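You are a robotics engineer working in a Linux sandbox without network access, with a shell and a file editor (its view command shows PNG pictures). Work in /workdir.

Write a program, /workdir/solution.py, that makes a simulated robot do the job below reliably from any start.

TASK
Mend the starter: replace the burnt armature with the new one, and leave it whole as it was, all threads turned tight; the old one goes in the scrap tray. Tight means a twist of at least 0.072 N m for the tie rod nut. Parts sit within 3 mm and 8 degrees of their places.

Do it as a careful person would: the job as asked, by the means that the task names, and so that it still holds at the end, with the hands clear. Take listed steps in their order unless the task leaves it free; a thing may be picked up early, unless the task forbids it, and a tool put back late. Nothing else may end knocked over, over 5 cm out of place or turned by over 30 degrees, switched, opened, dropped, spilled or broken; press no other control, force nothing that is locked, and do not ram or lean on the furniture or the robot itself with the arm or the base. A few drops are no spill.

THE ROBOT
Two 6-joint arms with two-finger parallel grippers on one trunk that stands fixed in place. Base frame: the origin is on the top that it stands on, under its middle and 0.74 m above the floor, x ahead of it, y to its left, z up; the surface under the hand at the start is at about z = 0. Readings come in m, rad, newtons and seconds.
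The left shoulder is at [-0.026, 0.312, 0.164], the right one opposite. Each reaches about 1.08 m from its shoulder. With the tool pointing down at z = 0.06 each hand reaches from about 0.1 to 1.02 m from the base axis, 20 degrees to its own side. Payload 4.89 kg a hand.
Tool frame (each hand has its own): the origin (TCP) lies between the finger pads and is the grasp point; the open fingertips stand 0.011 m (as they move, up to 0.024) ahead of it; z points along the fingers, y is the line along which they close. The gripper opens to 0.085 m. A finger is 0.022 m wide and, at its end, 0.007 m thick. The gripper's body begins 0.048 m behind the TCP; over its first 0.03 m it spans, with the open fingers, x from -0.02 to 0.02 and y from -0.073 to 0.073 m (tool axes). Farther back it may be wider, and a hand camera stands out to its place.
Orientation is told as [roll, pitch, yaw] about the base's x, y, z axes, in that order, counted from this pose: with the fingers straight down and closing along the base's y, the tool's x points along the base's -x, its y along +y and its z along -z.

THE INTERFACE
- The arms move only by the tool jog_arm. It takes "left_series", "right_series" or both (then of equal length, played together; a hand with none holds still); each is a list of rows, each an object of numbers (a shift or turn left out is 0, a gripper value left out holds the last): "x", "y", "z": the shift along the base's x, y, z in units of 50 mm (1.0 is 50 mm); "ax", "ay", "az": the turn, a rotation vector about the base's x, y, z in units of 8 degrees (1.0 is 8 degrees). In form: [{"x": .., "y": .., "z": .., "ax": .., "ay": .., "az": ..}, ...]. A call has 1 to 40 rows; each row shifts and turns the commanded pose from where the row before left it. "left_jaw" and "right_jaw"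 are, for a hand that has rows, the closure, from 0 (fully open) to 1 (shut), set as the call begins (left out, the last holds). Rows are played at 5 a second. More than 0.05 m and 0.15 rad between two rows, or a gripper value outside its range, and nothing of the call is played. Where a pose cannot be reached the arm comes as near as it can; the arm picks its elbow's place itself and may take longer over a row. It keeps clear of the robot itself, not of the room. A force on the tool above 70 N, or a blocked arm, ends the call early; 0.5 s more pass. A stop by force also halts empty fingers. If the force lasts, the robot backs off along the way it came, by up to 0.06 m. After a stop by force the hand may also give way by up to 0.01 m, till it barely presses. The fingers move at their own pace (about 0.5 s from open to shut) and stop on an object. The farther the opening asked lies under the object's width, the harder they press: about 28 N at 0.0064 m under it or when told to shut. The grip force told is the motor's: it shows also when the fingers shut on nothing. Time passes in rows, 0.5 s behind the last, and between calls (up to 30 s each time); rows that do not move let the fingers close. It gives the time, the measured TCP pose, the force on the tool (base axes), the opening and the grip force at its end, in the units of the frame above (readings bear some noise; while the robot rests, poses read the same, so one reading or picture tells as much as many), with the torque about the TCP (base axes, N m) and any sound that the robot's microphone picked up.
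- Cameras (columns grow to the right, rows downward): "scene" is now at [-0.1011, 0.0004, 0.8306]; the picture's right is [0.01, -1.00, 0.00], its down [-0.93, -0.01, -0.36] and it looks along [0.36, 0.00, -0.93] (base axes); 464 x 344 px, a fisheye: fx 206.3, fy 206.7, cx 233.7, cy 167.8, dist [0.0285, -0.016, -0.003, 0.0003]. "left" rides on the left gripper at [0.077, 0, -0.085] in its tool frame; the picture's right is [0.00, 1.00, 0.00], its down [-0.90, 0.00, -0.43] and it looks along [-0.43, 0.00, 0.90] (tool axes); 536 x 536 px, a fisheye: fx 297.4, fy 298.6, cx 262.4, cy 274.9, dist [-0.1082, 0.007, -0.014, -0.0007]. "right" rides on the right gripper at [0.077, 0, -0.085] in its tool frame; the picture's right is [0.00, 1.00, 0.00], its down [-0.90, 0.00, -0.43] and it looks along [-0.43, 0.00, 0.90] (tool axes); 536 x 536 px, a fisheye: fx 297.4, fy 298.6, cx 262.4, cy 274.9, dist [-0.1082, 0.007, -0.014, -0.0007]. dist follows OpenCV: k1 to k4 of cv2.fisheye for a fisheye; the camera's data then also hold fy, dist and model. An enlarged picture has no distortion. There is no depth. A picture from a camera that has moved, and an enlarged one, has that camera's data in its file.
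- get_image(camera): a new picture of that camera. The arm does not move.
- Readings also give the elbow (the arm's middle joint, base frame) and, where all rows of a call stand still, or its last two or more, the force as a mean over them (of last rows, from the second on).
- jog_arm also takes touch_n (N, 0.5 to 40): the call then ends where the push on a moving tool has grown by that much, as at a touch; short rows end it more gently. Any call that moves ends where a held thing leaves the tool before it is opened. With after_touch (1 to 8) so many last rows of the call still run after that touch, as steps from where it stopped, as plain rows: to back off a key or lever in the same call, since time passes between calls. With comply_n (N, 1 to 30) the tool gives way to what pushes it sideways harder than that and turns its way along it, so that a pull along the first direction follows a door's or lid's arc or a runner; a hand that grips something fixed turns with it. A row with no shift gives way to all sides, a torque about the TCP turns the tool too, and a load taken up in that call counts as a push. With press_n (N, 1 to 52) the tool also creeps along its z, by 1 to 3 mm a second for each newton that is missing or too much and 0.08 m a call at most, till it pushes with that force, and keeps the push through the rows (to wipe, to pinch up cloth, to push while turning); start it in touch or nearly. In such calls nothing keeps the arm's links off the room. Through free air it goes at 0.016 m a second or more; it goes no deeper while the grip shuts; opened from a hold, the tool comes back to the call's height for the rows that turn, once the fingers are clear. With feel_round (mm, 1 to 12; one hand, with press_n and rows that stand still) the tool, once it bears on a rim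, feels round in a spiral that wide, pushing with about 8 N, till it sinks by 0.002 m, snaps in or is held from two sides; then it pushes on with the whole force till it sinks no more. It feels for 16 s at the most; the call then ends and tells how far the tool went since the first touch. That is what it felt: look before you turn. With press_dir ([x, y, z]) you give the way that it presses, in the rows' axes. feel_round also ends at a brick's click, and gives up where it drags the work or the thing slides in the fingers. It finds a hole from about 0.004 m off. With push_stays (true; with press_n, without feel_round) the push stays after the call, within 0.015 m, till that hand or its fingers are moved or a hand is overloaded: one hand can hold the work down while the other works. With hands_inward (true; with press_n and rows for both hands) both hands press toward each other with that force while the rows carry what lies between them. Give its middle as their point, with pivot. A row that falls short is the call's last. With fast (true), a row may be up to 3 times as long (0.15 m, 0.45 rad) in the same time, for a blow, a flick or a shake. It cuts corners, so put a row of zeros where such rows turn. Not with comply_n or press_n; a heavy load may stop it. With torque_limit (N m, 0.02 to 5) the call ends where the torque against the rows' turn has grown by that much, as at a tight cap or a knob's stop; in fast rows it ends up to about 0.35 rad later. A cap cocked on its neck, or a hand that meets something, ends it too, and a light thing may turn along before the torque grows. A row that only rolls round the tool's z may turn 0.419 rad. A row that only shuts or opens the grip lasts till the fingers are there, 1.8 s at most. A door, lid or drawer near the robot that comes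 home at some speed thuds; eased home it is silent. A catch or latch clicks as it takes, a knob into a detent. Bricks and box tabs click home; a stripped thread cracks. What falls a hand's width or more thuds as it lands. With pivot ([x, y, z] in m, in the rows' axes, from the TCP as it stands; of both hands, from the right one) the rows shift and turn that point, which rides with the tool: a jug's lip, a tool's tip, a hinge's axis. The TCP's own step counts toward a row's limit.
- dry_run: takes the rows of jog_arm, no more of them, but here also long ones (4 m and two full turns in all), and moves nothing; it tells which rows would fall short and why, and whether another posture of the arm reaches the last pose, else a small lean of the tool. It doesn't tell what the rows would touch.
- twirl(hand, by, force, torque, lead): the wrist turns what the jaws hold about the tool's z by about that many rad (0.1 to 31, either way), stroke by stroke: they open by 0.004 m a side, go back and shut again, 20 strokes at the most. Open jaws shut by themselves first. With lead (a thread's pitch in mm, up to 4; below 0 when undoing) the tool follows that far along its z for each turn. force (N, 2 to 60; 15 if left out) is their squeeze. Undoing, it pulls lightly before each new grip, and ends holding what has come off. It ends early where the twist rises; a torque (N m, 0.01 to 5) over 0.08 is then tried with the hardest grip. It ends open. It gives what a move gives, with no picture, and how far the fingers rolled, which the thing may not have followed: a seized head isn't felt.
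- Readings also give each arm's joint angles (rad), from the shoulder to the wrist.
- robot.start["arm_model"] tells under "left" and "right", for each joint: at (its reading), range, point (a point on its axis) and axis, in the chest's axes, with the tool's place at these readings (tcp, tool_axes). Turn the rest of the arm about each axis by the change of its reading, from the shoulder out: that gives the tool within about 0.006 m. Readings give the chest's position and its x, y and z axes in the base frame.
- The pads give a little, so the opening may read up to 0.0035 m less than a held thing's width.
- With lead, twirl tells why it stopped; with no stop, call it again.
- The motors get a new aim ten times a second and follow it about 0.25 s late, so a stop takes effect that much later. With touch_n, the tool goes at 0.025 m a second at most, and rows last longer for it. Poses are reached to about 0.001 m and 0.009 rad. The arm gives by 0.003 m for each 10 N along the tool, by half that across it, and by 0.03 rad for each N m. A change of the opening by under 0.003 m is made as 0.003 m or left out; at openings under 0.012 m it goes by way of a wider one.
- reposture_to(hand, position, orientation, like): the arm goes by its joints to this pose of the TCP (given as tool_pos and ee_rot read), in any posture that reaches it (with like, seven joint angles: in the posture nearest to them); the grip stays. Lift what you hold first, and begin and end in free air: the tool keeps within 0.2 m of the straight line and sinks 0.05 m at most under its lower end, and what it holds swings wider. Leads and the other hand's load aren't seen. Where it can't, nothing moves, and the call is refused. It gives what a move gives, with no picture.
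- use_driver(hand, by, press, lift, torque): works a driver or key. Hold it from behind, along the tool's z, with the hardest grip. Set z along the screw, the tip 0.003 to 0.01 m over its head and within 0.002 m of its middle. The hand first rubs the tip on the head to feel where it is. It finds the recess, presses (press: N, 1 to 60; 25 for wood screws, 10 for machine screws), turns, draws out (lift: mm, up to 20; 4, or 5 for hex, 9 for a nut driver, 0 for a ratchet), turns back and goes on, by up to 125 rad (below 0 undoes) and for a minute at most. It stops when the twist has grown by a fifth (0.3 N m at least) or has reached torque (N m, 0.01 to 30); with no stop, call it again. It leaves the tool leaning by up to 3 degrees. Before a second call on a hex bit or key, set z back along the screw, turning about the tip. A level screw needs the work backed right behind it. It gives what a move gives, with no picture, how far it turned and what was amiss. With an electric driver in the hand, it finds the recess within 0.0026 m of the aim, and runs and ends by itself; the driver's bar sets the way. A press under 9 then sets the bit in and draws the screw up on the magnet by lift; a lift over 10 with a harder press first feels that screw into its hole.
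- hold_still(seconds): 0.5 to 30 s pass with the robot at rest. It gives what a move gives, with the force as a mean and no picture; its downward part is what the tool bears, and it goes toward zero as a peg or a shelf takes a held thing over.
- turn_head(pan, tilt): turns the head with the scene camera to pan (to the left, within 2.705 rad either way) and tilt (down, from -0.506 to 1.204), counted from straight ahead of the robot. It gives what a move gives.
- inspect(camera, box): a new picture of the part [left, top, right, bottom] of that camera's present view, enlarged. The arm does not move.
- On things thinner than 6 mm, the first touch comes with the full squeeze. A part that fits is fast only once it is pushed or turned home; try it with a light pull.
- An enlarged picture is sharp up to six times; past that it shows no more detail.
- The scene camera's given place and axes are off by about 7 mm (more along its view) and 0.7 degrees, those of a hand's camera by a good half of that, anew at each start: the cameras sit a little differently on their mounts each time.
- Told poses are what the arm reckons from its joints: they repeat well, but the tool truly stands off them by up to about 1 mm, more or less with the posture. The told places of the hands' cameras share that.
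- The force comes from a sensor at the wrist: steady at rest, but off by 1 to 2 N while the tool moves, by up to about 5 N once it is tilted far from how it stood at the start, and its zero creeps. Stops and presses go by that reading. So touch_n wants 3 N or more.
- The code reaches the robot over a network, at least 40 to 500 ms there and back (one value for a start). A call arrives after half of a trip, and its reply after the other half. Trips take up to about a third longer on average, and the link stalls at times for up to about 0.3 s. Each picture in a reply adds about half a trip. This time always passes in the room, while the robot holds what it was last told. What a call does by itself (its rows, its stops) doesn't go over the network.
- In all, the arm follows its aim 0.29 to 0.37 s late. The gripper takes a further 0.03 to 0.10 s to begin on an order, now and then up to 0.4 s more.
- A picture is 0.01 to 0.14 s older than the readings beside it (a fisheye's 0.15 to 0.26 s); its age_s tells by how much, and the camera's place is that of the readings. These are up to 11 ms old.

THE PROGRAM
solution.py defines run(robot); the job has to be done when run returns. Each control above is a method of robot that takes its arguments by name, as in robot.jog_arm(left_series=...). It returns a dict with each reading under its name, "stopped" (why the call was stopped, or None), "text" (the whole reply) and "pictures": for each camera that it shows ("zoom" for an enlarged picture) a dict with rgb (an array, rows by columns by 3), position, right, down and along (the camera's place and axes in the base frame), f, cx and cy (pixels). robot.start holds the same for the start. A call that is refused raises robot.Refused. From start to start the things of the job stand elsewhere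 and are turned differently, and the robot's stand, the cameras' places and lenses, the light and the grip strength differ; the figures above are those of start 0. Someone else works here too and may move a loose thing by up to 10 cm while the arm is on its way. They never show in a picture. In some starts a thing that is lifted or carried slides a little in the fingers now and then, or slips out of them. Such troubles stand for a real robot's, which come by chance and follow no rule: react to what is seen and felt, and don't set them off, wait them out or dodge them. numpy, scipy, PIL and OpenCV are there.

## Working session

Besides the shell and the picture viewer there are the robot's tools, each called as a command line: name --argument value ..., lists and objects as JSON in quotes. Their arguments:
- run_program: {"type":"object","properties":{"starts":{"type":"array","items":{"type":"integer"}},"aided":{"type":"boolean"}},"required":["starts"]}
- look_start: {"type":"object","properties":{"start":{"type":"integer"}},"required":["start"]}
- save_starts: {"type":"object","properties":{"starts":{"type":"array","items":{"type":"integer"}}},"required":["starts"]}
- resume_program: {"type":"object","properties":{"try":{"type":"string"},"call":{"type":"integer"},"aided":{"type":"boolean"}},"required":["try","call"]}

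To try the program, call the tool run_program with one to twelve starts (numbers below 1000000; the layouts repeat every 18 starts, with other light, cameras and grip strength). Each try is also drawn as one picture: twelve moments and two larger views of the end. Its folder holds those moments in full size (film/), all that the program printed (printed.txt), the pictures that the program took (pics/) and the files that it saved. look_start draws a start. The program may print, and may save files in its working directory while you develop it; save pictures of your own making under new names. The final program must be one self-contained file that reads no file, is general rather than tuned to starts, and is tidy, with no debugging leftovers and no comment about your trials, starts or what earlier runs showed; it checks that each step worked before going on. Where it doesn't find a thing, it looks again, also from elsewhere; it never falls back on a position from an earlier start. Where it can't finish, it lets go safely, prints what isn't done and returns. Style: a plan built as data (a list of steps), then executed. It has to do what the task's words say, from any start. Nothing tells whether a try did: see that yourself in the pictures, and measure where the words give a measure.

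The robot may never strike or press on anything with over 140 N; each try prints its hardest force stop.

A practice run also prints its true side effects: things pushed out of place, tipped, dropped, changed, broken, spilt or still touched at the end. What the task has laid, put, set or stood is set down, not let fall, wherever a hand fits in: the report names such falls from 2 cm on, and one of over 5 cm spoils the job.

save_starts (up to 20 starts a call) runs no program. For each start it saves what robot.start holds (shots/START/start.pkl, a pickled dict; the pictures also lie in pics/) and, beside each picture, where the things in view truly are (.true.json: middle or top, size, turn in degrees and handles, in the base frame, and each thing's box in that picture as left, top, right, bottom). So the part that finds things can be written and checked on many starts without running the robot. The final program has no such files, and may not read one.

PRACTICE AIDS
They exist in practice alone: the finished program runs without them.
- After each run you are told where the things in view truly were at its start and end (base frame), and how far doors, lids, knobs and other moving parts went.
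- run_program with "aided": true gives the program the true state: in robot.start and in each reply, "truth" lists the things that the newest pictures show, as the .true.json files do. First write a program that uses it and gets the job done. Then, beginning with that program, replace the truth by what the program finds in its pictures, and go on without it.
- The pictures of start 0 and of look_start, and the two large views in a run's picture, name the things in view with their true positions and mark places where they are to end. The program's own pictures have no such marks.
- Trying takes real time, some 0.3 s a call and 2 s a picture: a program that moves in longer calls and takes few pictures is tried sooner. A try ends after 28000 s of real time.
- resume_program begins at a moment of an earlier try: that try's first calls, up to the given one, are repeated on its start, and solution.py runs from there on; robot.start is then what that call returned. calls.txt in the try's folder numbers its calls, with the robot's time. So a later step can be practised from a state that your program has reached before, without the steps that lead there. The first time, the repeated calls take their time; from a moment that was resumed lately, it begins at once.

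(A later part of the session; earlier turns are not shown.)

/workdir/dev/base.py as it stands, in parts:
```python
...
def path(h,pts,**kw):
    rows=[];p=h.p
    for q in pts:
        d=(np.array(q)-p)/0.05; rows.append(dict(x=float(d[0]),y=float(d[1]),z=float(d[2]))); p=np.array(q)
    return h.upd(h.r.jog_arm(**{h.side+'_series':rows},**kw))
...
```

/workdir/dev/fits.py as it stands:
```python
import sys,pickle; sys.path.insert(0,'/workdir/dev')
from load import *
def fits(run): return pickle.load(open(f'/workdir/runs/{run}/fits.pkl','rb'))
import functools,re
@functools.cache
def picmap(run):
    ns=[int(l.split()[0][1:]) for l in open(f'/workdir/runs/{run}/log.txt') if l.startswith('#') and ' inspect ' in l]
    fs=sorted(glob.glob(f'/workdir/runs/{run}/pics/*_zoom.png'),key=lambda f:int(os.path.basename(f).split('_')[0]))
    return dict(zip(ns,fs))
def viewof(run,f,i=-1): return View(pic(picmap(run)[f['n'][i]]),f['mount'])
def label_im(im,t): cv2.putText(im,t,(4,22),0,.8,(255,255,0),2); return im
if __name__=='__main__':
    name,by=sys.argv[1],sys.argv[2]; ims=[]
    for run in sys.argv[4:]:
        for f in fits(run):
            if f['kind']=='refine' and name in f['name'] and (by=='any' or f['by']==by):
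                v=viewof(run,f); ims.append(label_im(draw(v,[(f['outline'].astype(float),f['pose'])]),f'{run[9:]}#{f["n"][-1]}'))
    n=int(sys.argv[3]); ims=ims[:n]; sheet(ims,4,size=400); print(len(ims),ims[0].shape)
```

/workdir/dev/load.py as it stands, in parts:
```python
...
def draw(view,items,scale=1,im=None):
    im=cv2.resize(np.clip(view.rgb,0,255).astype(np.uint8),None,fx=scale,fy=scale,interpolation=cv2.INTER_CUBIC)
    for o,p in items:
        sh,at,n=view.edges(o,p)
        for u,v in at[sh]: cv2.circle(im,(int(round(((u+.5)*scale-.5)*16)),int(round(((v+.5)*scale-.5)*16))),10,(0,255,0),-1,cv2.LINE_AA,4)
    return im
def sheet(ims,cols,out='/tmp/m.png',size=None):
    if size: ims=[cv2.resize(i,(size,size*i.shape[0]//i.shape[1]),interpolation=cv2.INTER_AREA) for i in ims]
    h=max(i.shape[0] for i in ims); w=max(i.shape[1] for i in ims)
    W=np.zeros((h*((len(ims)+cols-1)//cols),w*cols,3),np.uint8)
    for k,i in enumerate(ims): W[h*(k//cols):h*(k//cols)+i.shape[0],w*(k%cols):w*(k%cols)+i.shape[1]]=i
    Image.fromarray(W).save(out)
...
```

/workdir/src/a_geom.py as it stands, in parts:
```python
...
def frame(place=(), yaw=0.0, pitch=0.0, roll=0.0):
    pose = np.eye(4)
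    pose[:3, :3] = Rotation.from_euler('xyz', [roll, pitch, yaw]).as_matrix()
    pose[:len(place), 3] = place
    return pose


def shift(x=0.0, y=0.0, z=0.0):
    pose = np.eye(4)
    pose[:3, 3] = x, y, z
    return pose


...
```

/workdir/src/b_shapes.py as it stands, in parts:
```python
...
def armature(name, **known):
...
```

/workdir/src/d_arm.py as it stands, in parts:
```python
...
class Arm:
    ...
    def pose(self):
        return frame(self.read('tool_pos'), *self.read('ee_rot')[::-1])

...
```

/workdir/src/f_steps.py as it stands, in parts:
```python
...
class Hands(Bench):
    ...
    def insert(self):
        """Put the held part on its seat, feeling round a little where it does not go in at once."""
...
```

run_program --starts '[26,29,34,18,22,15,23,10]' --aided true

```text
start 26: the program ran to its end; ended at 2135 s after 926 calls; force stops 1, the hardest at 70 N; side effects: none; picture: runs/016_start26/film.png
truly, at the start (base frame, m): new armature middle [0.335, -0.145, 0.02], turned 87.0 degrees; brush plate middle [0.355, -0.285, 0.099], turned -90.0 degrees; end cover middle [0.355, -0.285, 0.118], turned -90.0 degrees; tie rod nut middle [0.355, -0.246, 0.134], turned -90.0 degrees; tie rod nut middle [0.355, -0.324, 0.134], turned -90.0 degrees; scrap top [0.373, -0.483, 0.004], turned -90.0 degrees; scrap tray middle [0.373, -0.483, 0.02], turned -90.0 degrees; starter motor leaflet middle [0.629, -0.219, 0.133], turned -90.0 degrees; armature stand middle [0.432, -0.07, 0.015], turned -83.0 degrees; starter case middle [0.355, -0.285, 0.071], turned -90.0 degrees; thrust collar middle [0.46, 0.065, 0.022], turned -90.0 degrees; black gear middle [0.377, 0.085, 0.019], turned -90.0 degrees; thrust collar middle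 [0.46, 0.127, 0.022], turned -90.0 degrees; shaft nut middle [0.28, 0.095, 0.018], turned -90.0 degrees; bronze bush middle [0.455, 0.188, 0.02], turned -90.0 degrees; small splined gear middle [0.37, 0.18, 0.019], turned -90.0 degrees
truly, at the end (base frame, m): new armature middle [0.355, -0.284, 0.067], turned 11.0 degrees; brush plate middle [0.355, -0.284, 0.099], turned -90.0 degrees; end cover middle [0.354, -0.284, 0.118], turned -90.0 degrees; tie rod nut middle [0.355, -0.245, 0.134], turned -82.0 degrees; tie rod nut middle [0.355, -0.323, 0.134], turned -68.0 degrees; burnt armature middle [0.369, -0.471, 0.024], turned 30.0 degrees; scrap top [0.373, -0.483, 0.004], turned -90.0 degrees; small splined gear middle [0.37, 0.18, 0.019], turned -90.0 degrees; black gear middle [0.377, 0.085, 0.019], turned -90.0 degrees; seal sleeve middle [0.28, 0.175, 0.017], turned -90.0 degrees; gearbox mainshaft middle [0.365, 0.3, 0.104], turned -90.0 degrees; shaft nut middle [0.28, 0.095, 0.018], turned -90.0 degrees; thrust collar middle [0.46, 0.127, 0.022], turned -90.0 degrees; bronze bush middle [0.455, 0.188, 0.02], turned -90.0 degrees; thrust collar middle [0.46, 0.065, 0.022], turned -90.0 degrees
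fit: the jaws missed the new armature
fit: the new armature has left the jaws
fit: the new armature has left the jaws
fit: the new armature has slid in the jaws
The starter is mended and the burnt armature is in the scrap tray.

start 29: the program ran to its end; ended at 1636 s after 833 calls; force stops 0; side effects: none; picture: runs/016_start29/film.png
truly, at the start (base frame, m): new armature middle [0.173, -0.151, 0.054], turned -172.0 degrees; brush plate middle [0.255, -0.385, 0.099], turned -90.0 degrees; end cover middle [0.255, -0.385, 0.118], turned -90.0 degrees; tie rod nut middle [0.255, -0.346, 0.134], turned -90.0 degrees; tie rod nut middle [0.255, -0.424, 0.134], turned -90.0 degrees; scrap top [0.294, -0.564, 0.004], turned -75.0 degrees; starter motor leaflet middle [0.544, -0.383, 0.133], turned -86.0 degrees; thrust collar middle [0.36, -0.035, 0.022], turned -90.0 degrees; thrust collar middle [0.36, 0.027, 0.022], turned -90.0 degrees; mainshaft leaflet middle [0.559, 0.2, 0.133], turned -90.0 degrees; bronze bush middle [0.355, 0.088, 0.02], turned -90.0 degrees; scrap tray middle [0.294, -0.564, 0.02], turned -75.0 degrees; black gear middle [0.277, -0.015, 0.019], turned -90.0 degrees; armature stand middle [0.34, -0.19, 0.015], turned -90.0 degrees; starter case middle [0.255, -0.385, 0.071], turned -90.0 degrees; small splined gear middle [0.27, 0.08, 0.019], turned -90.0 degrees
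truly, at the end (base frame, m): new armature middle [0.256, -0.386, 0.067], turned -128.0 degrees; brush plate middle [0.256, -0.386, 0.099], turned -91.0 degrees; end cover middle [0.256, -0.385, 0.118], turned -92.0 degrees; tie rod nut middle [0.257, -0.347, 0.134], turned 144.0 degrees; tie rod nut middle [0.255, -0.425, 0.134], turned -73.0 degrees; burnt armature middle [0.284, -0.551, 0.023], turned 171.0 degrees; scrap top [0.294, -0.564, 0.004], turned -75.0 degrees; gearbox mainshaft middle [0.265, 0.2, 0.104], turned -90.0 degrees; mainshaft leaflet middle [0.559, 0.2, 0.133], turned -90.0 degrees; bronze bush middle [0.355, 0.088, 0.02], turned -90.0 degrees; small splined gear middle [0.27, 0.08, 0.019], turned -90.0 degrees; thrust collar middle [0.36, 0.027, 0.022], turned -90.0 degrees; double sliding gear middle [0.27, 0.32, 0.029], turned -90.0 degrees; thrust collar middle [0.36, -0.035, 0.022], turned -90.0 degrees; black gear middle [0.277, -0.015, 0.019], turned -90.0 degrees; seal sleeve middle [0.18, 0.075, 0.017], turned -90.0 degrees
run_down: the second nut does not go home
The starter is mended and the burnt armature is in the scrap tray.

start 34: the program ran to its end; ended at 1596 s after 791 calls; force stops 0; side effects: none; picture: runs/016_start34/film.png
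truly, at the start (base frame, m): new armature middle [0.307, -0.309, 0.054], turned -8.0 degrees; brush plate middle [0.305, -0.435, 0.099], turned -90.0 degrees; end cover middle [0.305, -0.435, 0.118], turned -90.0 degrees; tie rod nut middle [0.305, -0.396, 0.134], turned -90.0 degrees; tie rod nut middle [0.305, -0.474, 0.134], turned -90.0 degrees; scrap top [0.318, -0.61, 0.004], turned -98.0 degrees; thrust collar middle [0.41, -0.023, 0.022], turned -90.0 degrees; thrust collar middle [0.41, -0.085, 0.022], turned -90.0 degrees; scrap tray middle [0.318, -0.61, 0.02], turned -98.0 degrees; bronze bush middle [0.405, 0.038, 0.02], turned -90.0 degrees; black gear middle [0.327, -0.065, 0.019], turned -90.0 degrees; small splined gear middle [0.32, 0.03, 0.019], turned -90.0 degrees; gearbox mainshaft middle [0.315, 0.15, 0.104], turned -90.0 degrees; shaft nut middle [0.23, -0.055, 0.018], turned -90.0 degrees; seal sleeve middle [0.23, 0.025, 0.017], turned -90.0 degrees; mainshaft leaflet middle [0.609, 0.15, 0.133], turned -90.0 degrees
truly, at the end (base frame, m): new armature middle [0.305, -0.434, 0.067], turned -53.0 degrees; brush plate middle [0.305, -0.435, 0.099], turned -89.0 degrees; end cover middle [0.305, -0.434, 0.118], turned -90.0 degrees; tie rod nut middle [0.304, -0.395, 0.134], turned -110.0 degrees; tie rod nut middle [0.305, -0.473, 0.134], turned 166.0 degrees; burnt armature middle [0.322, -0.596, 0.023], turned 137.0 degrees; scrap top [0.317, -0.614, 0.004], turned -98.0 degrees; gearbox mainshaft middle [0.315, 0.15, 0.104], turned -90.0 degrees; double sliding gear middle [0.32, 0.27, 0.029], turned -90.0 degrees; bronze bush middle [0.405, 0.038, 0.02], turned -90.0 degrees; small splined gear middle [0.32, 0.03, 0.019], turned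 -90.0 degrees; mainshaft leaflet middle [0.609, 0.15, 0.133], turned -90.0 degrees; thrust collar middle [0.41, -0.023, 0.022], turned -90.0 degrees; seal sleeve middle [0.23, 0.025, 0.017], turned -90.0 degrees; black gear middle [0.327, -0.065, 0.019], turned -90.0 degrees; large golden gear middle [0.327, 0.365, 0.019], turned -90.0 degrees
run_down: the fingers met something on their way to the first nut
run_down: the fingers met something on their way to the first nut
run_down: the fingers met something on their way to the first nut
run_down: the fingers met something on their way to the first nut
The starter is mended and the burnt armature is in the scrap tray.

start 18: the program ran to its end; ended at 1476 s after 708 calls; force stops 0; side effects: none; picture: runs/016_start18/film.png
truly, at the start (base frame, m): new armature middle [0.255, -0.289, 0.054], turned 7.0 degrees; brush plate middle [0.355, -0.235, 0.099], turned -90.0 degrees; end cover middle [0.355, -0.235, 0.118], turned -90.0 degrees; tie rod nut middle [0.355, -0.196, 0.134], turned -90.0 degrees; tie rod nut middle [0.355, -0.274, 0.134], turned -90.0 degrees; scrap top [0.384, -0.428, 0.004], turned -91.0 degrees; starter case middle [0.355, -0.235, 0.071], turned -90.0 degrees; scrap tray middle [0.384, -0.428, 0.02], turned -91.0 degrees; armature stand middle [0.44, -0.04, 0.015], turned -90.0 degrees; thrust collar middle [0.46, 0.115, 0.022], turned -90.0 degrees; starter motor leaflet middle [0.646, -0.264, 0.133], turned -94.0 degrees; black gear middle [0.377, 0.135, 0.019], turned -90.0 degrees; thrust collar middle [0.46, 0.177, 0.022], turned -90.0 degrees
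truly, at the end (base frame, m): new armature middle [0.355, -0.234, 0.067], turned 146.0 degrees; brush plate middle [0.355, -0.234, 0.099], turned -90.0 degrees; end cover middle [0.354, -0.234, 0.118], turned -90.0 degrees; tie rod nut middle [0.355, -0.196, 0.134], turned 22.0 degrees; tie rod nut middle [0.355, -0.274, 0.134], turned -151.0 degrees; burnt armature middle [0.39, -0.421, 0.024], turned -29.0 degrees; scrap top [0.384, -0.429, 0.004], turned -91.0 degrees; black gear middle [0.377, 0.135, 0.019], turned -90.0 degrees; shaft nut middle [0.28, 0.145, 0.018], turned -90.0 degrees; small splined gear middle [0.37, 0.23, 0.019], turned -90.0 degrees; thrust collar middle [0.46, 0.177, 0.022], turned -90.0 degrees; thrust collar middle [0.46, 0.115, 0.022], turned -90.0 degrees; seal sleeve middle [0.28, 0.225, 0.017], turned -90.0 degrees; bronze bush middle [0.455, 0.238, 0.02], turned -90.0 degrees; gearbox mainshaft middle [0.365, 0.35, 0.104], turned -90.0 degrees; armature stand middle [0.44, -0.04, 0.015], turned -90.0 degrees
remove: the left arm did not get through: stopped in row 24 (left hand): the held thing left the tool; the commanded pose is now the measured one
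fit: the new armature has slid in the jaws
fit: the new armature has left the jaws
The starter is mended and the burnt armature is in the scrap tray.

start 22: the program ran to its end; ended at 1709 s after 738 calls; force stops 0; side effects: none; picture: runs/016_start22/film.png
truly, at the start (base frame, m): new armature middle [0.323, -0.213, 0.06], turned -139.0 degrees; brush plate middle [0.255, -0.385, 0.099], turned -90.0 degrees; end cover middle [0.255, -0.385, 0.118], turned -90.0 degrees; tie rod nut middle [0.255, -0.346, 0.134], turned -90.0 degrees; tie rod nut middle [0.255, -0.424, 0.134], turned -90.0 degrees; scrap top [0.278, -0.573, 0.004], turned -79.0 degrees; starter case middle [0.255, -0.385, 0.071], turned -90.0 degrees; starter motor leaflet middle [0.524, -0.307, 0.133], turned -92.0 degrees; scrap tray middle [0.278, -0.573, 0.02], turned -79.0 degrees; thrust collar middle [0.36, -0.035, 0.022], turned -90.0 degrees; thrust collar middle [0.36, 0.027, 0.022], turned -90.0 degrees; black gear middle [0.277, -0.015, 0.019], turned -90.0 degrees; bronze bush middle [0.355, 0.088, 0.02], turned -90.0 degrees; small splined gear middle [0.27, 0.08, 0.019], turned -90.0 degrees; armature stand middle [0.338, -0.215, 0.015], turned -85.0 degrees; mainshaft leaflet middle [0.559, 0.2, 0.133], turned -90.0 degrees
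truly, at the end (base frame, m): new armature middle [0.254, -0.384, 0.067], turned -95.0 degrees; brush plate middle [0.254, -0.385, 0.099], turned -90.0 degrees; end cover middle [0.254, -0.384, 0.118], turned -92.0 degrees; tie rod nut middle [0.255, -0.345, 0.134], turned -146.0 degrees; tie rod nut middle [0.254, -0.423, 0.134], turned -76.0 degrees; burnt armature middle [0.274, -0.56, 0.023], turned 153.0 degrees; scrap top [0.278, -0.574, 0.004], turned -79.0 degrees; gearbox mainshaft middle [0.265, 0.2, 0.104], turned -90.0 degrees; mainshaft leaflet middle [0.559, 0.2, 0.133], turned -90.0 degrees; bronze bush middle [0.355, 0.088, 0.02], turned -90.0 degrees; small splined gear middle [0.27, 0.08, 0.019], turned -90.0 degrees; thrust collar middle [0.36, 0.027, 0.022], turned -90.0 degrees; double sliding gear middle [0.27, 0.32, 0.029], turned -90.0 degrees; thrust collar middle [0.36, -0.035, 0.022], turned -90.0 degrees; black gear middle [0.277, -0.015, 0.019], turned -90.0 degrees; seal sleeve middle [0.18, 0.075, 0.017], turned -90.0 degrees
remove: the left arm did not get through: stopped in row 7 (left hand): the held thing left the tool; the commanded pose is now the measured one
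remove: the left arm did not get through: stopped in row 15 (left hand): the held thing left the tool; the commanded pose is now the measured one
fit: the brush plate has left the jaws
The starter is mended and the burnt armature is in the scrap tray.

start 15: the program ran to its end; ended at 1362 s after 810 calls; force stops 0; side effects: none; picture: runs/016_start15/film.png
truly, at the start (base frame, m): new armature middle [0.395, -0.418, 0.054], turned 117.0 degrees; brush plate middle [0.255, -0.385, 0.099], turned -90.0 degrees; end cover middle [0.255, -0.385, 0.118], turned -90.0 degrees; tie rod nut middle [0.255, -0.346, 0.134], turned -90.0 degrees; tie rod nut middle [0.255, -0.424, 0.134], turned -90.0 degrees; scrap top [0.305, -0.555, 0.004], turned -84.0 degrees; thrust collar middle [0.36, -0.035, 0.022], turned -90.0 degrees; starter motor leaflet middle [0.547, -0.397, 0.133], turned -92.0 degrees; starter case middle [0.255, -0.385, 0.071], turned -90.0 degrees; thrust collar middle [0.36, 0.027, 0.022], turned -90.0 degrees; black gear middle [0.277, -0.015, 0.019], turned -90.0 degrees; scrap tray middle [0.305, -0.555, 0.02], turned -84.0 degrees; armature stand middle [0.34, -0.19, 0.015], turned -90.0 degrees; bronze bush middle [0.355, 0.088, 0.02], turned -90.0 degrees; small splined gear middle [0.27, 0.08, 0.019], turned -90.0 degrees; shaft nut middle [0.18, -0.005, 0.018], turned -90.0 degrees
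truly, at the end (base frame, m): new armature middle [0.255, -0.383, 0.067], turned 118.0 degrees; brush plate middle [0.256, -0.383, 0.099], turned -90.0 degrees; end cover middle [0.214, -0.181, 0.014], turned -87.0 degrees; tie rod nut middle [0.229, -0.273, 0.006], turned -91.0 degrees; tie rod nut middle [0.244, -0.23, 0.006], turned -76.0 degrees; burnt armature middle [0.311, -0.543, 0.024], turned -7.0 degrees; scrap top [0.305, -0.556, 0.004], turned -84.0 degrees; gearbox mainshaft middle [0.265, 0.2, 0.104], turned -90.0 degrees; mainshaft leaflet middle [0.559, 0.2, 0.133], turned -90.0 degrees; bronze bush middle [0.355, 0.088, 0.02], turned -90.0 degrees; small splined gear middle [0.27, 0.08, 0.019], turned -90.0 degrees; thrust collar middle [0.36, 0.027, 0.022], turned -90.0 degrees; double sliding gear middle [0.27, 0.32, 0.029], turned -90.0 degrees; thrust collar middle [0.36, -0.035, 0.022], turned -90.0 degrees; black gear middle [0.277, -0.015, 0.019], turned -90.0 degrees; seal sleeve middle [0.18, 0.075, 0.017], turned -90.0 degrees
remove: the left arm did not get through: stopped in row 24 (left hand): the held thing left the tool; the commanded pose is now the measured one
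remove: the left arm did not get through: stopped in row 6 (left hand): the held thing left the tool; the commanded pose is now the measured one
fit: the end cover does not go home
fit: the end cover has slid in the jaws
fit: the end cover has slid in the jaws
fit: the end cover has slid in the jaws
fit: the end cover has left the jaws
fit: the end cover is no longer there
Not done: fit end cover; run_down first nut; run_down second nut; tighten first nut; tighten second nut; withdraw

start 23: the program ran to its end; ended at 1897 s after 830 calls; force stops 0; side effects: none; picture: runs/016_start23/film.png
truly, at the start (base frame, m): new armature middle [0.464, -0.311, 0.054], turned 141.0 degrees; brush plate middle [0.355, -0.385, 0.099], turned -90.0 degrees; end cover middle [0.355, -0.385, 0.118], turned -90.0 degrees; tie rod nut middle [0.355, -0.346, 0.134], turned -90.0 degrees; tie rod nut middle [0.355, -0.424, 0.134], turned -90.0 degrees; scrap top [0.35, -0.57, 0.004], turned -93.0 degrees; starter case middle [0.355, -0.385, 0.071], turned -90.0 degrees; scrap tray middle [0.35, -0.57, 0.02], turned -93.0 degrees; black gear middle [0.377, -0.015, 0.019], turned -90.0 degrees; thrust collar middle [0.46, -0.035, 0.022], turned -90.0 degrees; thrust collar middle [0.46, 0.027, 0.022], turned -90.0 degrees; starter motor leaflet middle [0.628, -0.448, 0.133], turned -94.0 degrees; small splined gear middle [0.37, 0.08, 0.019], turned -90.0 degrees; shaft nut middle [0.28, -0.005, 0.018], turned -90.0 degrees; bronze bush middle [0.455, 0.088, 0.02], turned -90.0 degrees; seal sleeve middle [0.28, 0.075, 0.017], turned -90.0 degrees
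truly, at the end (base frame, m): new armature middle [0.354, -0.384, 0.067], turned 41.0 degrees; brush plate middle [0.354, -0.384, 0.099], turned -90.0 degrees; end cover middle [0.354, -0.384, 0.118], turned -90.0 degrees; tie rod nut middle [0.353, -0.345, 0.134], turned 150.0 degrees; tie rod nut middle [0.354, -0.423, 0.134], turned -151.0 degrees; burnt armature middle [0.351, -0.555, 0.023], turned 139.0 degrees; scrap top [0.349, -0.572, 0.004], turned -93.0 degrees; gearbox mainshaft middle [0.365, 0.2, 0.104], turned -90.0 degrees; small splined gear middle [0.37, 0.08, 0.019], turned -90.0 degrees; seal sleeve middle [0.28, 0.075, 0.017], turned -90.0 degrees; bronze bush middle [0.455, 0.088, 0.02], turned -90.0 degrees; double sliding gear middle [0.37, 0.32, 0.029], turned -90.0 degrees; thrust collar middle [0.46, 0.027, 0.022], turned -90.0 degrees; black gear middle [0.377, -0.015, 0.019], turned -90.0 degrees; shaft nut middle [0.28, -0.005, 0.018], turned -90.0 degrees; thrust collar middle [0.46, -0.035, 0.022], turned -90.0 degrees
fit: the fingers met something on their way to the new armature
fit: the brush plate has left the jaws
fit: the end cover does not go home
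The starter is mended and the burnt armature is in the scrap tray.

start 10: the program ran to its end; ended at 1598 s after 811 calls; force stops 0; side effects: none; picture: runs/016_start10/film.png
truly, at the start (base frame, m): new armature middle [0.278, -0.266, 0.054], turned 175.0 degrees; brush plate middle [0.255, -0.385, 0.099], turned -90.0 degrees; end cover middle [0.255, -0.385, 0.118], turned -90.0 degrees; tie rod nut middle [0.255, -0.346, 0.134], turned -90.0 degrees; tie rod nut middle [0.255, -0.424, 0.134], turned -90.0 degrees; scrap top [0.307, -0.565, 0.004], turned -101.0 degrees; scrap tray middle [0.307, -0.565, 0.02], turned -101.0 degrees; starter motor leaflet middle [0.554, -0.338, 0.133], turned -95.0 degrees; thrust collar middle [0.36, -0.035, 0.022], turned -90.0 degrees; thrust collar middle [0.36, 0.027, 0.022], turned -90.0 degrees; starter case middle [0.255, -0.385, 0.071], turned -90.0 degrees; armature stand middle [0.34, -0.19, 0.015], turned -90.0 degrees; black gear middle [0.277, -0.015, 0.019], turned -90.0 degrees; bronze bush middle [0.355, 0.088, 0.02], turned -90.0 degrees; mainshaft leaflet middle [0.559, 0.2, 0.133], turned -90.0 degrees; small splined gear middle [0.27, 0.08, 0.019], turned -90.0 degrees
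truly, at the end (base frame, m): new armature middle [0.255, -0.385, 0.067], turned -141.0 degrees; brush plate middle [0.255, -0.385, 0.099], turned -91.0 degrees; end cover middle [0.255, -0.385, 0.118], turned -91.0 degrees; tie rod nut middle [0.255, -0.346, 0.134], turned 19.0 degrees; tie rod nut middle [0.255, -0.424, 0.134], turned 148.0 degrees; burnt armature middle [0.309, -0.551, 0.023], turned 147.0 degrees; scrap top [0.307, -0.566, 0.004], turned -101.0 degrees; gearbox mainshaft middle [0.265, 0.2, 0.104], turned -90.0 degrees; mainshaft leaflet middle [0.559, 0.2, 0.133], turned -90.0 degrees; bronze bush middle [0.355, 0.088, 0.02], turned -90.0 degrees; small splined gear middle [0.27, 0.08, 0.019], turned -90.0 degrees; thrust collar middle [0.36, 0.027, 0.022], turned -90.0 degrees; double sliding gear middle [0.27, 0.32, 0.029], turned -90.0 degrees; thrust collar middle [0.36, -0.035, 0.022], turned -90.0 degrees; black gear middle [0.277, -0.015, 0.019], turned -90.0 degrees; seal sleeve middle [0.18, 0.075, 0.017], turned -90.0 degrees
The starter is mended and the burnt armature is in the scrap tray.
```

```bash
cd /workdir; cat > dev/ctx.sh <<'EOF'
# usage: ctx.sh run pattern before after [width]
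grep -v "line_up\|inspect\|hold_still" /workdir/runs/$1/log.txt | grep -E -B$3 -A$4 "$2" | sed -e 's/cpu 0\.[0-9]//; s/the force on the tool changed by/dF/; s/stopped in row/row/; s/ (\(left\|right\) hand)//; s/; the commanded pose.*one//; s/jog_arm series=/n/; s/armature/arm/g; s/brush plate/ring/g; s/\[0\./[./g; s/-0\.\([0-9][0-9]\)/-.\1/g; s/ Mz[-0-9.]*//; s/<set_aside//; s/ouch_n//' | cut -c1-${5:-170}
EOF
for r in 18 22 15 23; do echo "== $r"; bash dev/ctx.sh 016_start$r "^#.*left the tool" 7 1; done
```

```text
== 18
   TRUE tie rod nut [.355, -.274] y30.0 l0 z0.157
   search second nut r1 [353.8 -272.4 155.7 y90.6 l0.1] score 0.49 
   search second nut r1 [354.8 -273.4 157.2 y90.6 l0.1] score 0.48 
#163 t499 travel<look<bare_spot n8 [286.3 -49.6 188.4 y90.6 l0.1] F[.3, 0.9, -0.2] w0.0118 g39.8
   TRUE tie rod nut [.286, -.05] y30.0 l0 z0.162
#168 t502 travel<look<bare_spot n2 [311.1 -14.1 188.3 y90.6 l0.1] F[-1.1, 0.9, 0.1] w0.0118 g39.9
   TRUE tie rod nut [.311, -.014] y30.0 l0 z0.162
#171 t508 travel<carry_over n25 [311.3 -89.4 182.7 y-79.8 l0.3] F[.1, 1.5, 0.1] w0.0 g31.1 STOP row 24: the held thing left the tool TEXT heard: thud
   TRUE tie rod nut [.312, -.084] y-127.0 l0 z0.0
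== 22
#186 t608 travel<carry_over n3 [203.8 -189.9 185.4 y90.3 l0.0] F[.2, -0.7, -1.1] w0.0575 g30.9
   TRUE end cover [.204, -.19] y-94.0 l0 z0.155
   TRUE end cover [.204, -.189] y-94.0 l0 z0.155
   search end cover r1 [204.8 -189.5 156.2 y90.0 l0.0] score 0.44 
   search end cover r1 [204.8 -189.5 156.2 y90.0 l0.0] score 0.44 
   TRUE end cover [.203, -.19] y-94.0 l0 z0.155
   TRUE end cover [.204, -.191] y-94.0 l0 z0.155
#193 t616 set_aside<remove n7 [204.3 -190.7 54.6 y90.3 l0.2] F[.6, -0.6, 0.1] w0.0 g14.2 STOP row 7: the held thing left the tool
   TRUE end cover [.215, -.195] y-118.0 l0 z0.0
--
#224 t659 take<remove n16,=6.0 [255.5 -384.2 181.5 y90.2 l0.0] F[.9, -1.4, -0.3] w0.0556 g31.8
   TRUE ring [.255, -.384] y-90.0 l0 z0.156
   search ring r1 [255.5 -384.2 156.2 y90.1 l0.1] score 0.71 
   search ring r1 [255.5 -384.2 156.2 y90.1 l0.1] score 0.71 
#229 t664 travel<look<bare_spot n8 [143.9 -193.6 187.5 y90.2 l0.1] F[1.3, -1.1, -0.7] w0.0556 g31.6
   TRUE ring [.144, -.193] y-90.0 l0 z0.158
   TRUE ring [.144, -.194] y-90.0 l0 z0.158
#232 t669 travel<carry_over n25 [143.5 -239.1 184.7 y-12.5 l0.2] F[.8, -0.3, -0.3] w0.0 g25.6 STOP row 15: the held thing left the tool TEXT heard: thud
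   TRUE ring [.141, -.23] y171.0 l0 z0.0
--
   refine ring [141.0 -229.7 0.0 y-9.0 l0.0]  
#336 t850 travel<sight<take n13,ft_jaw=0.106 [141.9 -229.6 180.9 y-9.1 l0.3] F[.3, -1.2, -0.7] w0.0759 g0.0
#337 t852 travel<sight<take n4 [141.3 -229.4 59.9 y-9.0 l0.2] F[.4, -0.9, 0.4] w0.0759 g0.0
   search ring r2 [140.3 -229.0 2.0 y-9.0 l0.0] score 0.86 
   refine ring [140.5 -229.1 1.7 y-9.0 l0.0]  
#343 t860 straddle<take<take_well n12,=5 [140.5 -229.5 25.1 y-9.0 l0.2] F[.0, -1.2, 0.2] w0.0759 g0.1
#345 t862 jaws<take<take_well<fit n3,ft_jaw=1.0 [140.5 -229.4 25.3 y-9.0 l0.2] F[.8, -1.4, 0.3] w0.0556 g31.6
#346 t868 take<take_well<fit n40,=6.0 [140.1 -229.1 132.1 y-9.0 l0.3] F[.0, -1.0, -0.4] w0.0 g24.6 STOP row 28: the held thing left the tool
   TRUE ring [.147, -.217] y180.0 l0 z0.0
== 15
#164 t528 take<remove n5,=5.0 [255.0 -423.9 183.0 y82.1 l0.4] F[.3, 1.6, 0.2] w0.012 g30.8
   TRUE tie rod nut [.256, -.424] y82.0 l1 z0.156
   search second nut r1 [255.1 -422.4 156.5 y82.1 l0.0] score 0.79 
   search second nut r1 [255.1 -422.4 156.5 y82.1 l0.0] score 0.79 
#169 t532 travel<look<bare_spot n9 [251.7 -158.4 189.1 y82.1 l0.3] F[.2, 1.3, 0.8] w0.012 g31.0
   TRUE tie rod nut [.252, -.158] y82.0 l1 z0.162
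   TRUE tie rod nut [.251, -.158] y82.0 l0 z0.162
#172 t538 travel<carry_over n25 [241.6 -234.0 183.9 y-88.4 l0.3] F[.1, 1.1, -0.4] w0.0 g23.3 STOP row 24: the held thing left the tool TEXT heard: thud
   TRUE tie rod nut [.244, -.23] y-76.0 l0 z0.0
--
   TRUE end cover [.193, -.098] y-90.0 l0 z0.161
#200 t571 travel<carry_over n3 [191.7 -178.6 185.2 y89.7 l0.2] F[.2, 1.3, -0.6] w0.058 g30.3
   TRUE end cover [.192, -.179] y-90.0 l0 z0.156
   TRUE end cover [.192, -.178] y-90.0 l0 z0.155
   TRUE end cover [.192, -.178] y-90.0 l0 z0.156
   search end cover r1 [192.6 -177.3 155.8 y89.9 l0.2] score 0.68 
   search end cover r1 [192.6 -177.3 155.8 y89.9 l0.2] score 0.68 
#203 t574 set_aside<remove n7 [192.0 -178.6 79.1 y89.7 l0.8] F[.2, 1.3, 0.0] w0.0 g23.7 STOP row 6: the held thing left the tool
   TRUE end cover [.315, -.118] y-82.0 l169 z-.005
--
   refine end cover [191.7 -176.7 0.0 y90.5 l0.0]  
#773 t1318 travel<sight<take n3,ft_jaw=0.0 [191.9 -177.1 181.3 y-89.5 l0.3] F[-0.5, 1.6, -0.4] w0.0851 g0.0
#774 t1319 travel<sight<take n3 [191.9 -176.1 63.4 y-89.6 l0.1] F[.2, 0.6, 0.6] w0.0851 g0.0
   search end cover r2 [191.7 -178.1 5.0 y90.5 l0.0] score 0.39 
   refine end cover [191.7 -177.8 5.2 y90.5 l0.0]  
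#781 t1326 straddle<take<take_well n12,=5 [191.5 -177.8 33.9 y-89.6 l0.0] F[.7, 0.4, 0.2] w0.0851 g0.1
#782 t1328 jaws<take<take_well<fit n3,ft_jaw=1.0 [191.5 -177.7 33.9 y-89.6 l0.0] F[.2, 1.2, 0.6] w0.0557 g31.1
#783 t1330 take<take_well<fit n38,=6.0 [190.8 -178.1 76.2 y-89.6 l0.0] F[-0.1, 1.2, -0.3] w0.0 g23.2 STOP row 11: the held thing left the tool
   TRUE end cover [.214, -.181] y-87.0 l179 z0.0
== 23
#368 t927 travel<sight<take n13,ht_jaw=0.106 [240.5 -236.8 180.4 y0.6 l0.1] F[-0.5, 0.2, -0.2] w0.0763 g0.1
#369 t929 travel<sight<take n4 [241.9 -238.1 61.1 y0.5 l0.1] F[-0.5, 0.6, 0.0] w0.0763 g0.0
   search ring r2 [239.9 -236.9 2.0 y-179.3 l0.0] score 0.82 
   refine ring [240.8 -237.2 1.3 y-179.1 l0.0]  
#374 t936 straddle<take<take_well n12,=5 [240.9 -237.4 25.1 y0.5 l0.1] F[-0.6, 0.7, 0.2] w0.0763 g0.2
#375 t938 jaws<take<take_well<fit n3,ht_jaw=1.0 [241.0 -237.3 25.4 y0.5 l0.3] F[-0.5, 0.5, -0.1] w0.0556 g41.7
   TRUE ring [.241, -.237] y1.0 l0 z0.0
#376 t945 take<take_well<fit n40,=6.0 [240.9 -237.1 145.8 y0.5 l0.1] F[-0.8, 1.0, -0.1] w0.0 g33.8 STOP row 32: the held thing left the tool TEXT heard: thud
   TRUE ring [.241, -.239] y1.0 l0 z0.0
```

```bash
cd /workdir && awk '/STEP fit \[.new arm/{on=1} /STEP fit \[.brush/{on=0} on' runs/016_start26/log.txt > /tmp/l.txt; mkdir -p runs/tmp; cp /tmp/l.txt runs/tmp/log.txt; bash dev/ctx.sh tmp . 0 0 150 | awk '/TRUE/{if(t){skip=1}else{skip=0}; t=1; if(skip)next; print; next}{t=0; print}' | sed -n 4,100p
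```

```text
#302 t826 travel<look<find n3 [347.1 -65.3 186.0 y90.1 l0.3] F[-0.7, -0.9, 0.9] w0.0323 g0.0
   search new arm r8 [291.0 -139.1 20.0 y-3.2 l90.0] score 0.47 
   refine new arm [290.8 -139.2 20.0 y-3.3 l90.0]  
#306 t833 travel<sight<take n14,ft_jaw=0.529 [394.5 -144.7 181.9 y-3.4 l39.9] F[.6, -0.1, 0.9] w0.0403 g0.0
#307 t834 travel<sight<take n3 [395.0 -145.0 67.3 y-3.2 l40.0] F[1.0, 0.0, 0.7] w0.0403 g0.0
   search new arm r2 [290.9 -139.6 20.0 y-4.5 l90.0] score 0.43 
   refine new arm [290.9 -139.2 20.3 y-4.7 l90.0]  
#313 t843 straddle<take<take_well n12,=5 [394.2 -148.0 31.9 y-4.7 l39.9] F[.7, -0.3, 0.7] w0.0403 g0.1
#315 t846 jaws<take<take_well<fit n3,ft_jaw=1.0 [394.2 -148.2 32.0 y-4.5 l39.9] F[.5, -1.9, 1.1] w0.0099 g28.0
   TRUE new arm [.335, -.144] y86.0 l90 z-.004
!!! fit: the jaws missed the new arm
   TRUE new arm [.334, -.144] y86.0 l90 z-.004
#317 t850 jaws<recover n3,ft_jaw=0.769 [394.3 -147.9 31.9 y-5.0 l39.9] F[.4, -0.6, 0.7] w0.0195 g0.1
#318 t854 recover n15 [394.0 -147.7 180.7 y-4.9 l39.8] F[.6, -0.6, 0.4] w0.0195 g0.1
#320 t857 travel<look<hunt n6 [425.2 -144.0 270.5 y0.1 l0.4] F[-0.3, -0.2, 0.4] w0.0195 g0.1
   search new arm r50 [386.8 -128.0 20.0 y-172.2 l90.0] score 0.42 cpu 1.8
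#324 t863 travel<look<find n3 [412.6 -140.2 185.6 y-4.8 l0.1] F[.0, -0.1, 0.5] w0.0195 g0.1
   search new arm r8 [389.3 -145.8 20.0 y176.3 l90.0] score 0.57 
   refine new arm [389.0 -146.1 20.0 y176.1 l90.0]  
#328 t868 travel<sight<take n4,ft_jaw=0.529 [292.2 -139.5 181.0 y-4.0 l15.3] F[-0.8, 0.0, -0.2] w0.0403 g0.1
#329 t869 travel<sight<take n3 [292.6 -139.4 70.3 y-4.1 l14.9] F[-0.7, -0.5, 0.3] w0.0403 g0.1
   search new arm r2 [391.0 -147.9 19.0 y174.9 l90.0] score 0.56 
   refine new arm [391.3 -146.9 19.2 y175.7 l90.0]  
#335 t878 straddle<take<take_well n12,=5 [295.0 -140.2 35.7 y-4.1 l15.0] F[-0.6, -0.3, 0.6] w0.0403 g0.0
#339 t884 jaws<take<take_well<fit n3,ft_jaw=1.0 [294.6 -140.0 35.6 y-4.0 l14.8] F[-1.3, -0.4, 0.3] w0.0215 g28.1
   TRUE new arm [.335, -.144] y85.0 l90 z-.004
#340 t886 take<take_well<fit n40,=10.4 [293.7 -140.3 53.2 y-4.0 l14.7] F[-3.1, 0.6, 5.0] w0.0 g17.8 STOP row 6: dF as much as was asked; the commanded
   TRUE new arm [.335, -.143] y88.0 l92 z-.005
!!! fit: the new arm has left the jaws
   TRUE new arm [.335, -.143] y88.0 l92 z-.006
#344 t892 jaws<recover n3,ft_jaw=0.882 [293.6 -140.2 53.6 y-4.0 l14.8] F[-0.7, -0.3, 3.0] w0.0099 g0.1
   TRUE new arm [.336, -.145] y89.0 l91 z-.002
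#345 t896 recover n13 [294.8 -139.5 178.9 y-4.0 l14.8] F[-0.5, -0.6, 0.4] w0.0099 g0.0
   TRUE new arm [.336, -.143] y89.0 l90 z-.004
#347 t898 travel<look<hunt n1 [294.7 -139.2 180.8 y-4.0 l14.8] F[-0.5, -0.6, 0.1] w0.0099 g0.0
#348 t900 travel<look<hunt n5 [470.5 -147.2 269.4 y-0.1 l0.1] F[-0.5, -0.4, 0.3] w0.0099 g0.0
   search new arm r50 [391.3 -141.6 20.0 y178.3 l90.0] score 0.45 cpu 2.0
#352 t906 travel<look<find n3 [416.6 -145.4 185.5 y-3.6 l0.3] F[-0.1, -0.4, 0.6] w0.0099 g0.0
   search new arm r8 [391.3 -141.3 20.0 y179.4 l90.0] score 0.56 
   refine new arm [391.0 -142.1 20.0 y178.7 l90.0]  
#356 t911 travel<sight<take n4,ft_jaw=0.529 [294.0 -140.1 180.7 y-1.8 l14.9] F[-0.5, -0.6, 0.2] w0.0399 g0.0
#357 t912 travel<sight<take n3 [294.7 -139.8 71.4 y-1.2 l15.1] F[-0.2, -0.8, 0.8] w0.0399 g0.0
   search new arm r2 [391.7 -142.8 20.0 y178.7 l90.0] score 0.57 
   refine new arm [391.1 -142.1 20.6 y179.1 l90.0]  
#362 t920 straddle<take<take_well n12,=5 [294.3 -140.9 36.6 y-1.3 l15.1] F[-0.7, -0.3, 0.5] w0.0399 g0.0
#364 t923 jaws<take<take_well<fit n3,ft_jaw=1.0 [294.1 -140.8 35.7 y-1.3 l15.1] F[-0.8, -0.7, 1.3] w0.0215 g27.7
   TRUE new arm [.337, -.143] y88.0 l90 z-.004
#365 t932 take<take_well<fit n40,=10.4 [294.2 -140.4 195.4 y-1.2 l15.1] F[-0.6, 0.2, -5.0] w0.0215 g27.5
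   TRUE new arm [.317, -.142] y100.0 l14 z0.093
#366 t936 take<take_well<fit n18,=10.4 [293.9 -140.2 258.2 y-1.2 l15.3] F[-0.6, -0.8, 0.6] w0.0 g23.0 STOP row 16: the held thing left the tool TEXT h
   TRUE new arm [.245, -.138] y86.0 l90 z-.004
!!! fit: the new arm has left the jaws
#370 t942 jaws<recover n3,ft_jaw=0.882 [293.9 -140.1 257.9 y-1.2 l15.3] F[-0.6, -0.9, 0.4] w0.0099 g0.0
#371 t943 recover n1 [293.8 -140.1 258.0 y-1.2 l15.3] F[-0.7, -0.7, 0.1] w0.0099 g0.1
#373 t946 travel<look<hunt n5 [471.4 -142.3 270.2 y0.1 l0.3] F[-0.2, -0.3, 0.1] w0.0099 g0.1
   search new arm r50 [298.8 -140.6 20.0 y175.1 l90.0] score 0.50 cpu 2.2
#377 t953 travel<look<find n5 [324.6 -138.1 185.9 y-1.2 l0.0] F[.1, -0.4, 0.1] w0.0099 g0.1
   search new arm r8 [299.6 -139.6 20.0 y176.2 l90.0] score 0.62 
   refine new arm [299.6 -139.9 20.0 y176.0 l90.0]  
   DRY grip_on left hand would fall short: row 8, 9, 10, 11 (row 8: the arm would meet the robot's body; short by 0.074 m and 0.0 rad; no clear p
   DRY grip_on left hand would fall short: row 9, 10, 11 (row 9: the arm would meet the robot's body; short by 0.02 m and 0.0 rad; no clear postu
#383 t958 travel<sight<take n5,ft_jaw=0.529 [198.6 -133.0 180.8 y-3.9 l30.0] F[-1.3, -0.8, 0.2] w0.0399 g0.0
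#384 t960 travel<sight<take n3 [198.2 -132.7 68.7 y-3.8 l29.9] F[-1.1, -0.1, 0.2] w0.0399 g0.1
   search new arm r2 [299.6 -141.7 21.0 y174.9 l90.0] score 0.56 
   refine new arm [299.9 -141.6 20.6 y175.0 l90.0]  
   DRY grip_on left hand would fall short: row 9, 10, 11, 12 (row 9: the arm would meet the robot's body; short by 0.072 m and 0.0 rad; no clear 
   DRY grip_on left hand would fall short: row 10, 11, 12 (row 10: the arm would meet the robot's body; short by 0.015 m and 0.0 rad; no clear po
#392 t970 straddle<take<take_well n12,=5 [199.5 -133.1 33.8 y-4.9 l29.9] F[-0.7, -0.7, 0.7] w0.0399 g0.1
#394 t973 jaws<take<take_well<fit n3,ft_jaw=1.0 [199.4 -133.1 33.8 y-5.0 l29.9] F[-0.4, -1.0, 1.0] w0.0215 g28.2
   TRUE new arm [.246, -.138] y85.0 l90 z-.004
#395 t982 take<take_well<fit n40,=10.4 [199.5 -132.8 193.9 y-5.0 l30.0] F[-1.0, -1.0, -4.7] w0.0215 g28.0
   TRUE new arm [.229, -.136] y95.0 l25 z0.093
#396 t987 take<take_well<fit n19,=10.4 [199.7 -132.8 270.2 y-5.0 l30.0] F[-0.5, -0.9, -4.6] w0.0215 g28.4
   TRUE new arm [.229, -.136] y95.0 l25 z0.17
   search new arm r7 [263.2 -136.9 178.9 y-5.0 l35.1] score 0.37 cpu 1.2
   search new arm r1 [301.2 -141.5 256.5 y-5.0 l90.1] score 0.15 
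   refine new arm [263.4 -137.0 178.3 y-5.0 l34.9] hold [9.3 0.9 -111.6 y-0.0 l4.9] 
#401 t994 travel<look<bare_spot n6 [354.9 -196.7 272.0 y-4.9 l0.3] F[.4, -0.5, -4.6] w0.0215 g27.7
   TRUE new arm [.359, -.198] y96.0 l6 z0.165
#404 t997 travel<carry_over n3 [275.8 -191.0 267.9 y-5.1 l5.2] F[.3, -1.0, -4.3] w0.0215 g27.6
   TRUE new arm [.274, -.192] y96.0 l12 z0.159
   search new arm r7 [274.5 -189.4 155.9 y-5.1 l0.2] score 0.42 
   search new arm r1 [274.0 -189.4 155.9 y-5.1 l0.3] score 0.43 
   TRUE new arm [.276, -.192] y96.0 l12 z0.159
   search new arm r7 [273.7 -190.2 154.2 y-5.0 l1.7] score 0.41 
   search new arm r1 [275.0 -190.4 155.7 y-5.0 l0.3] score 0.40 
   TRUE new arm [.276, -.191] y96.0 l12 z0.158
#413 t1010 set_aside<take_well<fit n7 [276.3 -191.0 137.9 y-5.0 l5.2] F[.0, -0.3, -4.0] w0.0215 g28.2
   TRUE new arm [.275, -.192] y96.0 l12 z0.029
#416 t1020 lower<take_well n33,=9.4 [276.5 -190.6 104.8 y-5.0 l5.2] F[.7, -0.1, -1.4] w0.0215 g28.5
   TRUE new arm [.275, -.191] y96.0 l11 z-.004
#417 t1022 jaws<release<take_well n3,ft_jaw=0.624 [276.7 -190.9 103.7 y-5.0 l5.2] F[.7, -0.6, 0.9] w0.032 g0.1
   TRUE new arm [.352, -.199] y86.0 l90 z-.004
#418 t1025 release<take_well n8 [276.7 -190.5 181.8 y-5.0 l5.2] F[.1, -0.2, 0.1] w0.0323 g0.0
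#420 t1027 travel<look<hunt n3 [355.3 -189.7 269.1 y-0.2 l0.1] F[-0.1, -0.9, 0.8] w0.0323 g0.0
   search new arm r50 [297.0 -191.7 20.0 y-6.7 l90.0] score 0.40 cpu 1.7
#424 t1033 travel<look<find n3 [430.8 -204.4 186.2 y-4.5 l0.2] F[-0.5, -0.3, 0.8] w0.032 g0.2
```

```bash
cd /workdir && grep -n "check_hold.*inspect\|find.*inspect" /tmp/l.txt | cut -c1-60 | head -20; cat > /tmp/t.py <<'EOF'
import sys; sys.path.insert(0,'/workdir/dev')
from fits import *
run='016_start26'; F=[f for f in fits(run) if f['name']=='new armature']
o=armature('a').outline; ims=[]
def tp(c,yaw,lean): return frame(c,np.radians(yaw),np.radians(-lean))@shift(z=-.054)
for f in F:
    if f['kind']=='refine' and f['n'][-1] in (304,326,398):
        v=viewof(run,f); ims.append(label_im(draw(v,[(o,f['pose'])]),str(f['n'])))
        if f['n'][-1]==398: ims.append(draw(v,[(o,tp((.229,-.136,.2215),-5,25))]))
f=[f for f in F if f['n'][-1]==406][0]; v=viewof(run,f); ims.append(draw(v,[(o,f['pose'])])); ims.append(draw(v,[(o,tp((.274,-.192,.2135),-5,-12))]))
sheet(ims,3,size=536)
EOF
python3 /tmp/t.py
```

```text
4:#300 t0 picture<look<hunt<find inspect camera=left,box=[11
8:#304 t0 picture<look<find<sight inspect camera=left,box=[1
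30:#322 t0 picture<look<hunt<find inspect camera=left,box=[1
34:#326 t0 picture<look<find<sight inspect camera=left,box=[
54:#342 t0 picture<check_hold<take<take_well inspect camera=
65:#350 t0 picture<look<hunt<find inspect camera=left,box=[1
69:#354 t0 picture<look<find<sight inspect camera=left,box=[
88:#368 t0 picture<check_hold<take<take_well inspect camera=
95:#375 t0 picture<look<hunt<find inspect camera=left,box=[1
99:#379 t0 picture<look<find<sight inspect camera=left,box=[
123:#398 t0 picture<check_hold<take<take_well inspect camera
136:#406 t0 picture<check_hold<carry_over<set_aside inspect 
144:#410 t0 picture<check_hold<carry_over<set_aside inspect 
163:#422 t0 picture<look<hunt<find inspect camera=left,box=[
167:#426 t0 picture<look<find<sight inspect camera=left,box=
185:#440 t0 picture<check_hold<take<take_well inspect camera
192:#445 t0 picture<look<find<insert inspect camera=left,box
199:#448 t0 picture<check_hold<carry_over<insert inspect cam
219:#461 t0 picture<check_hold<carry_over<set_aside inspect 
227:#465 t0 picture<check_hold<carry_over<set_aside inspect 
```

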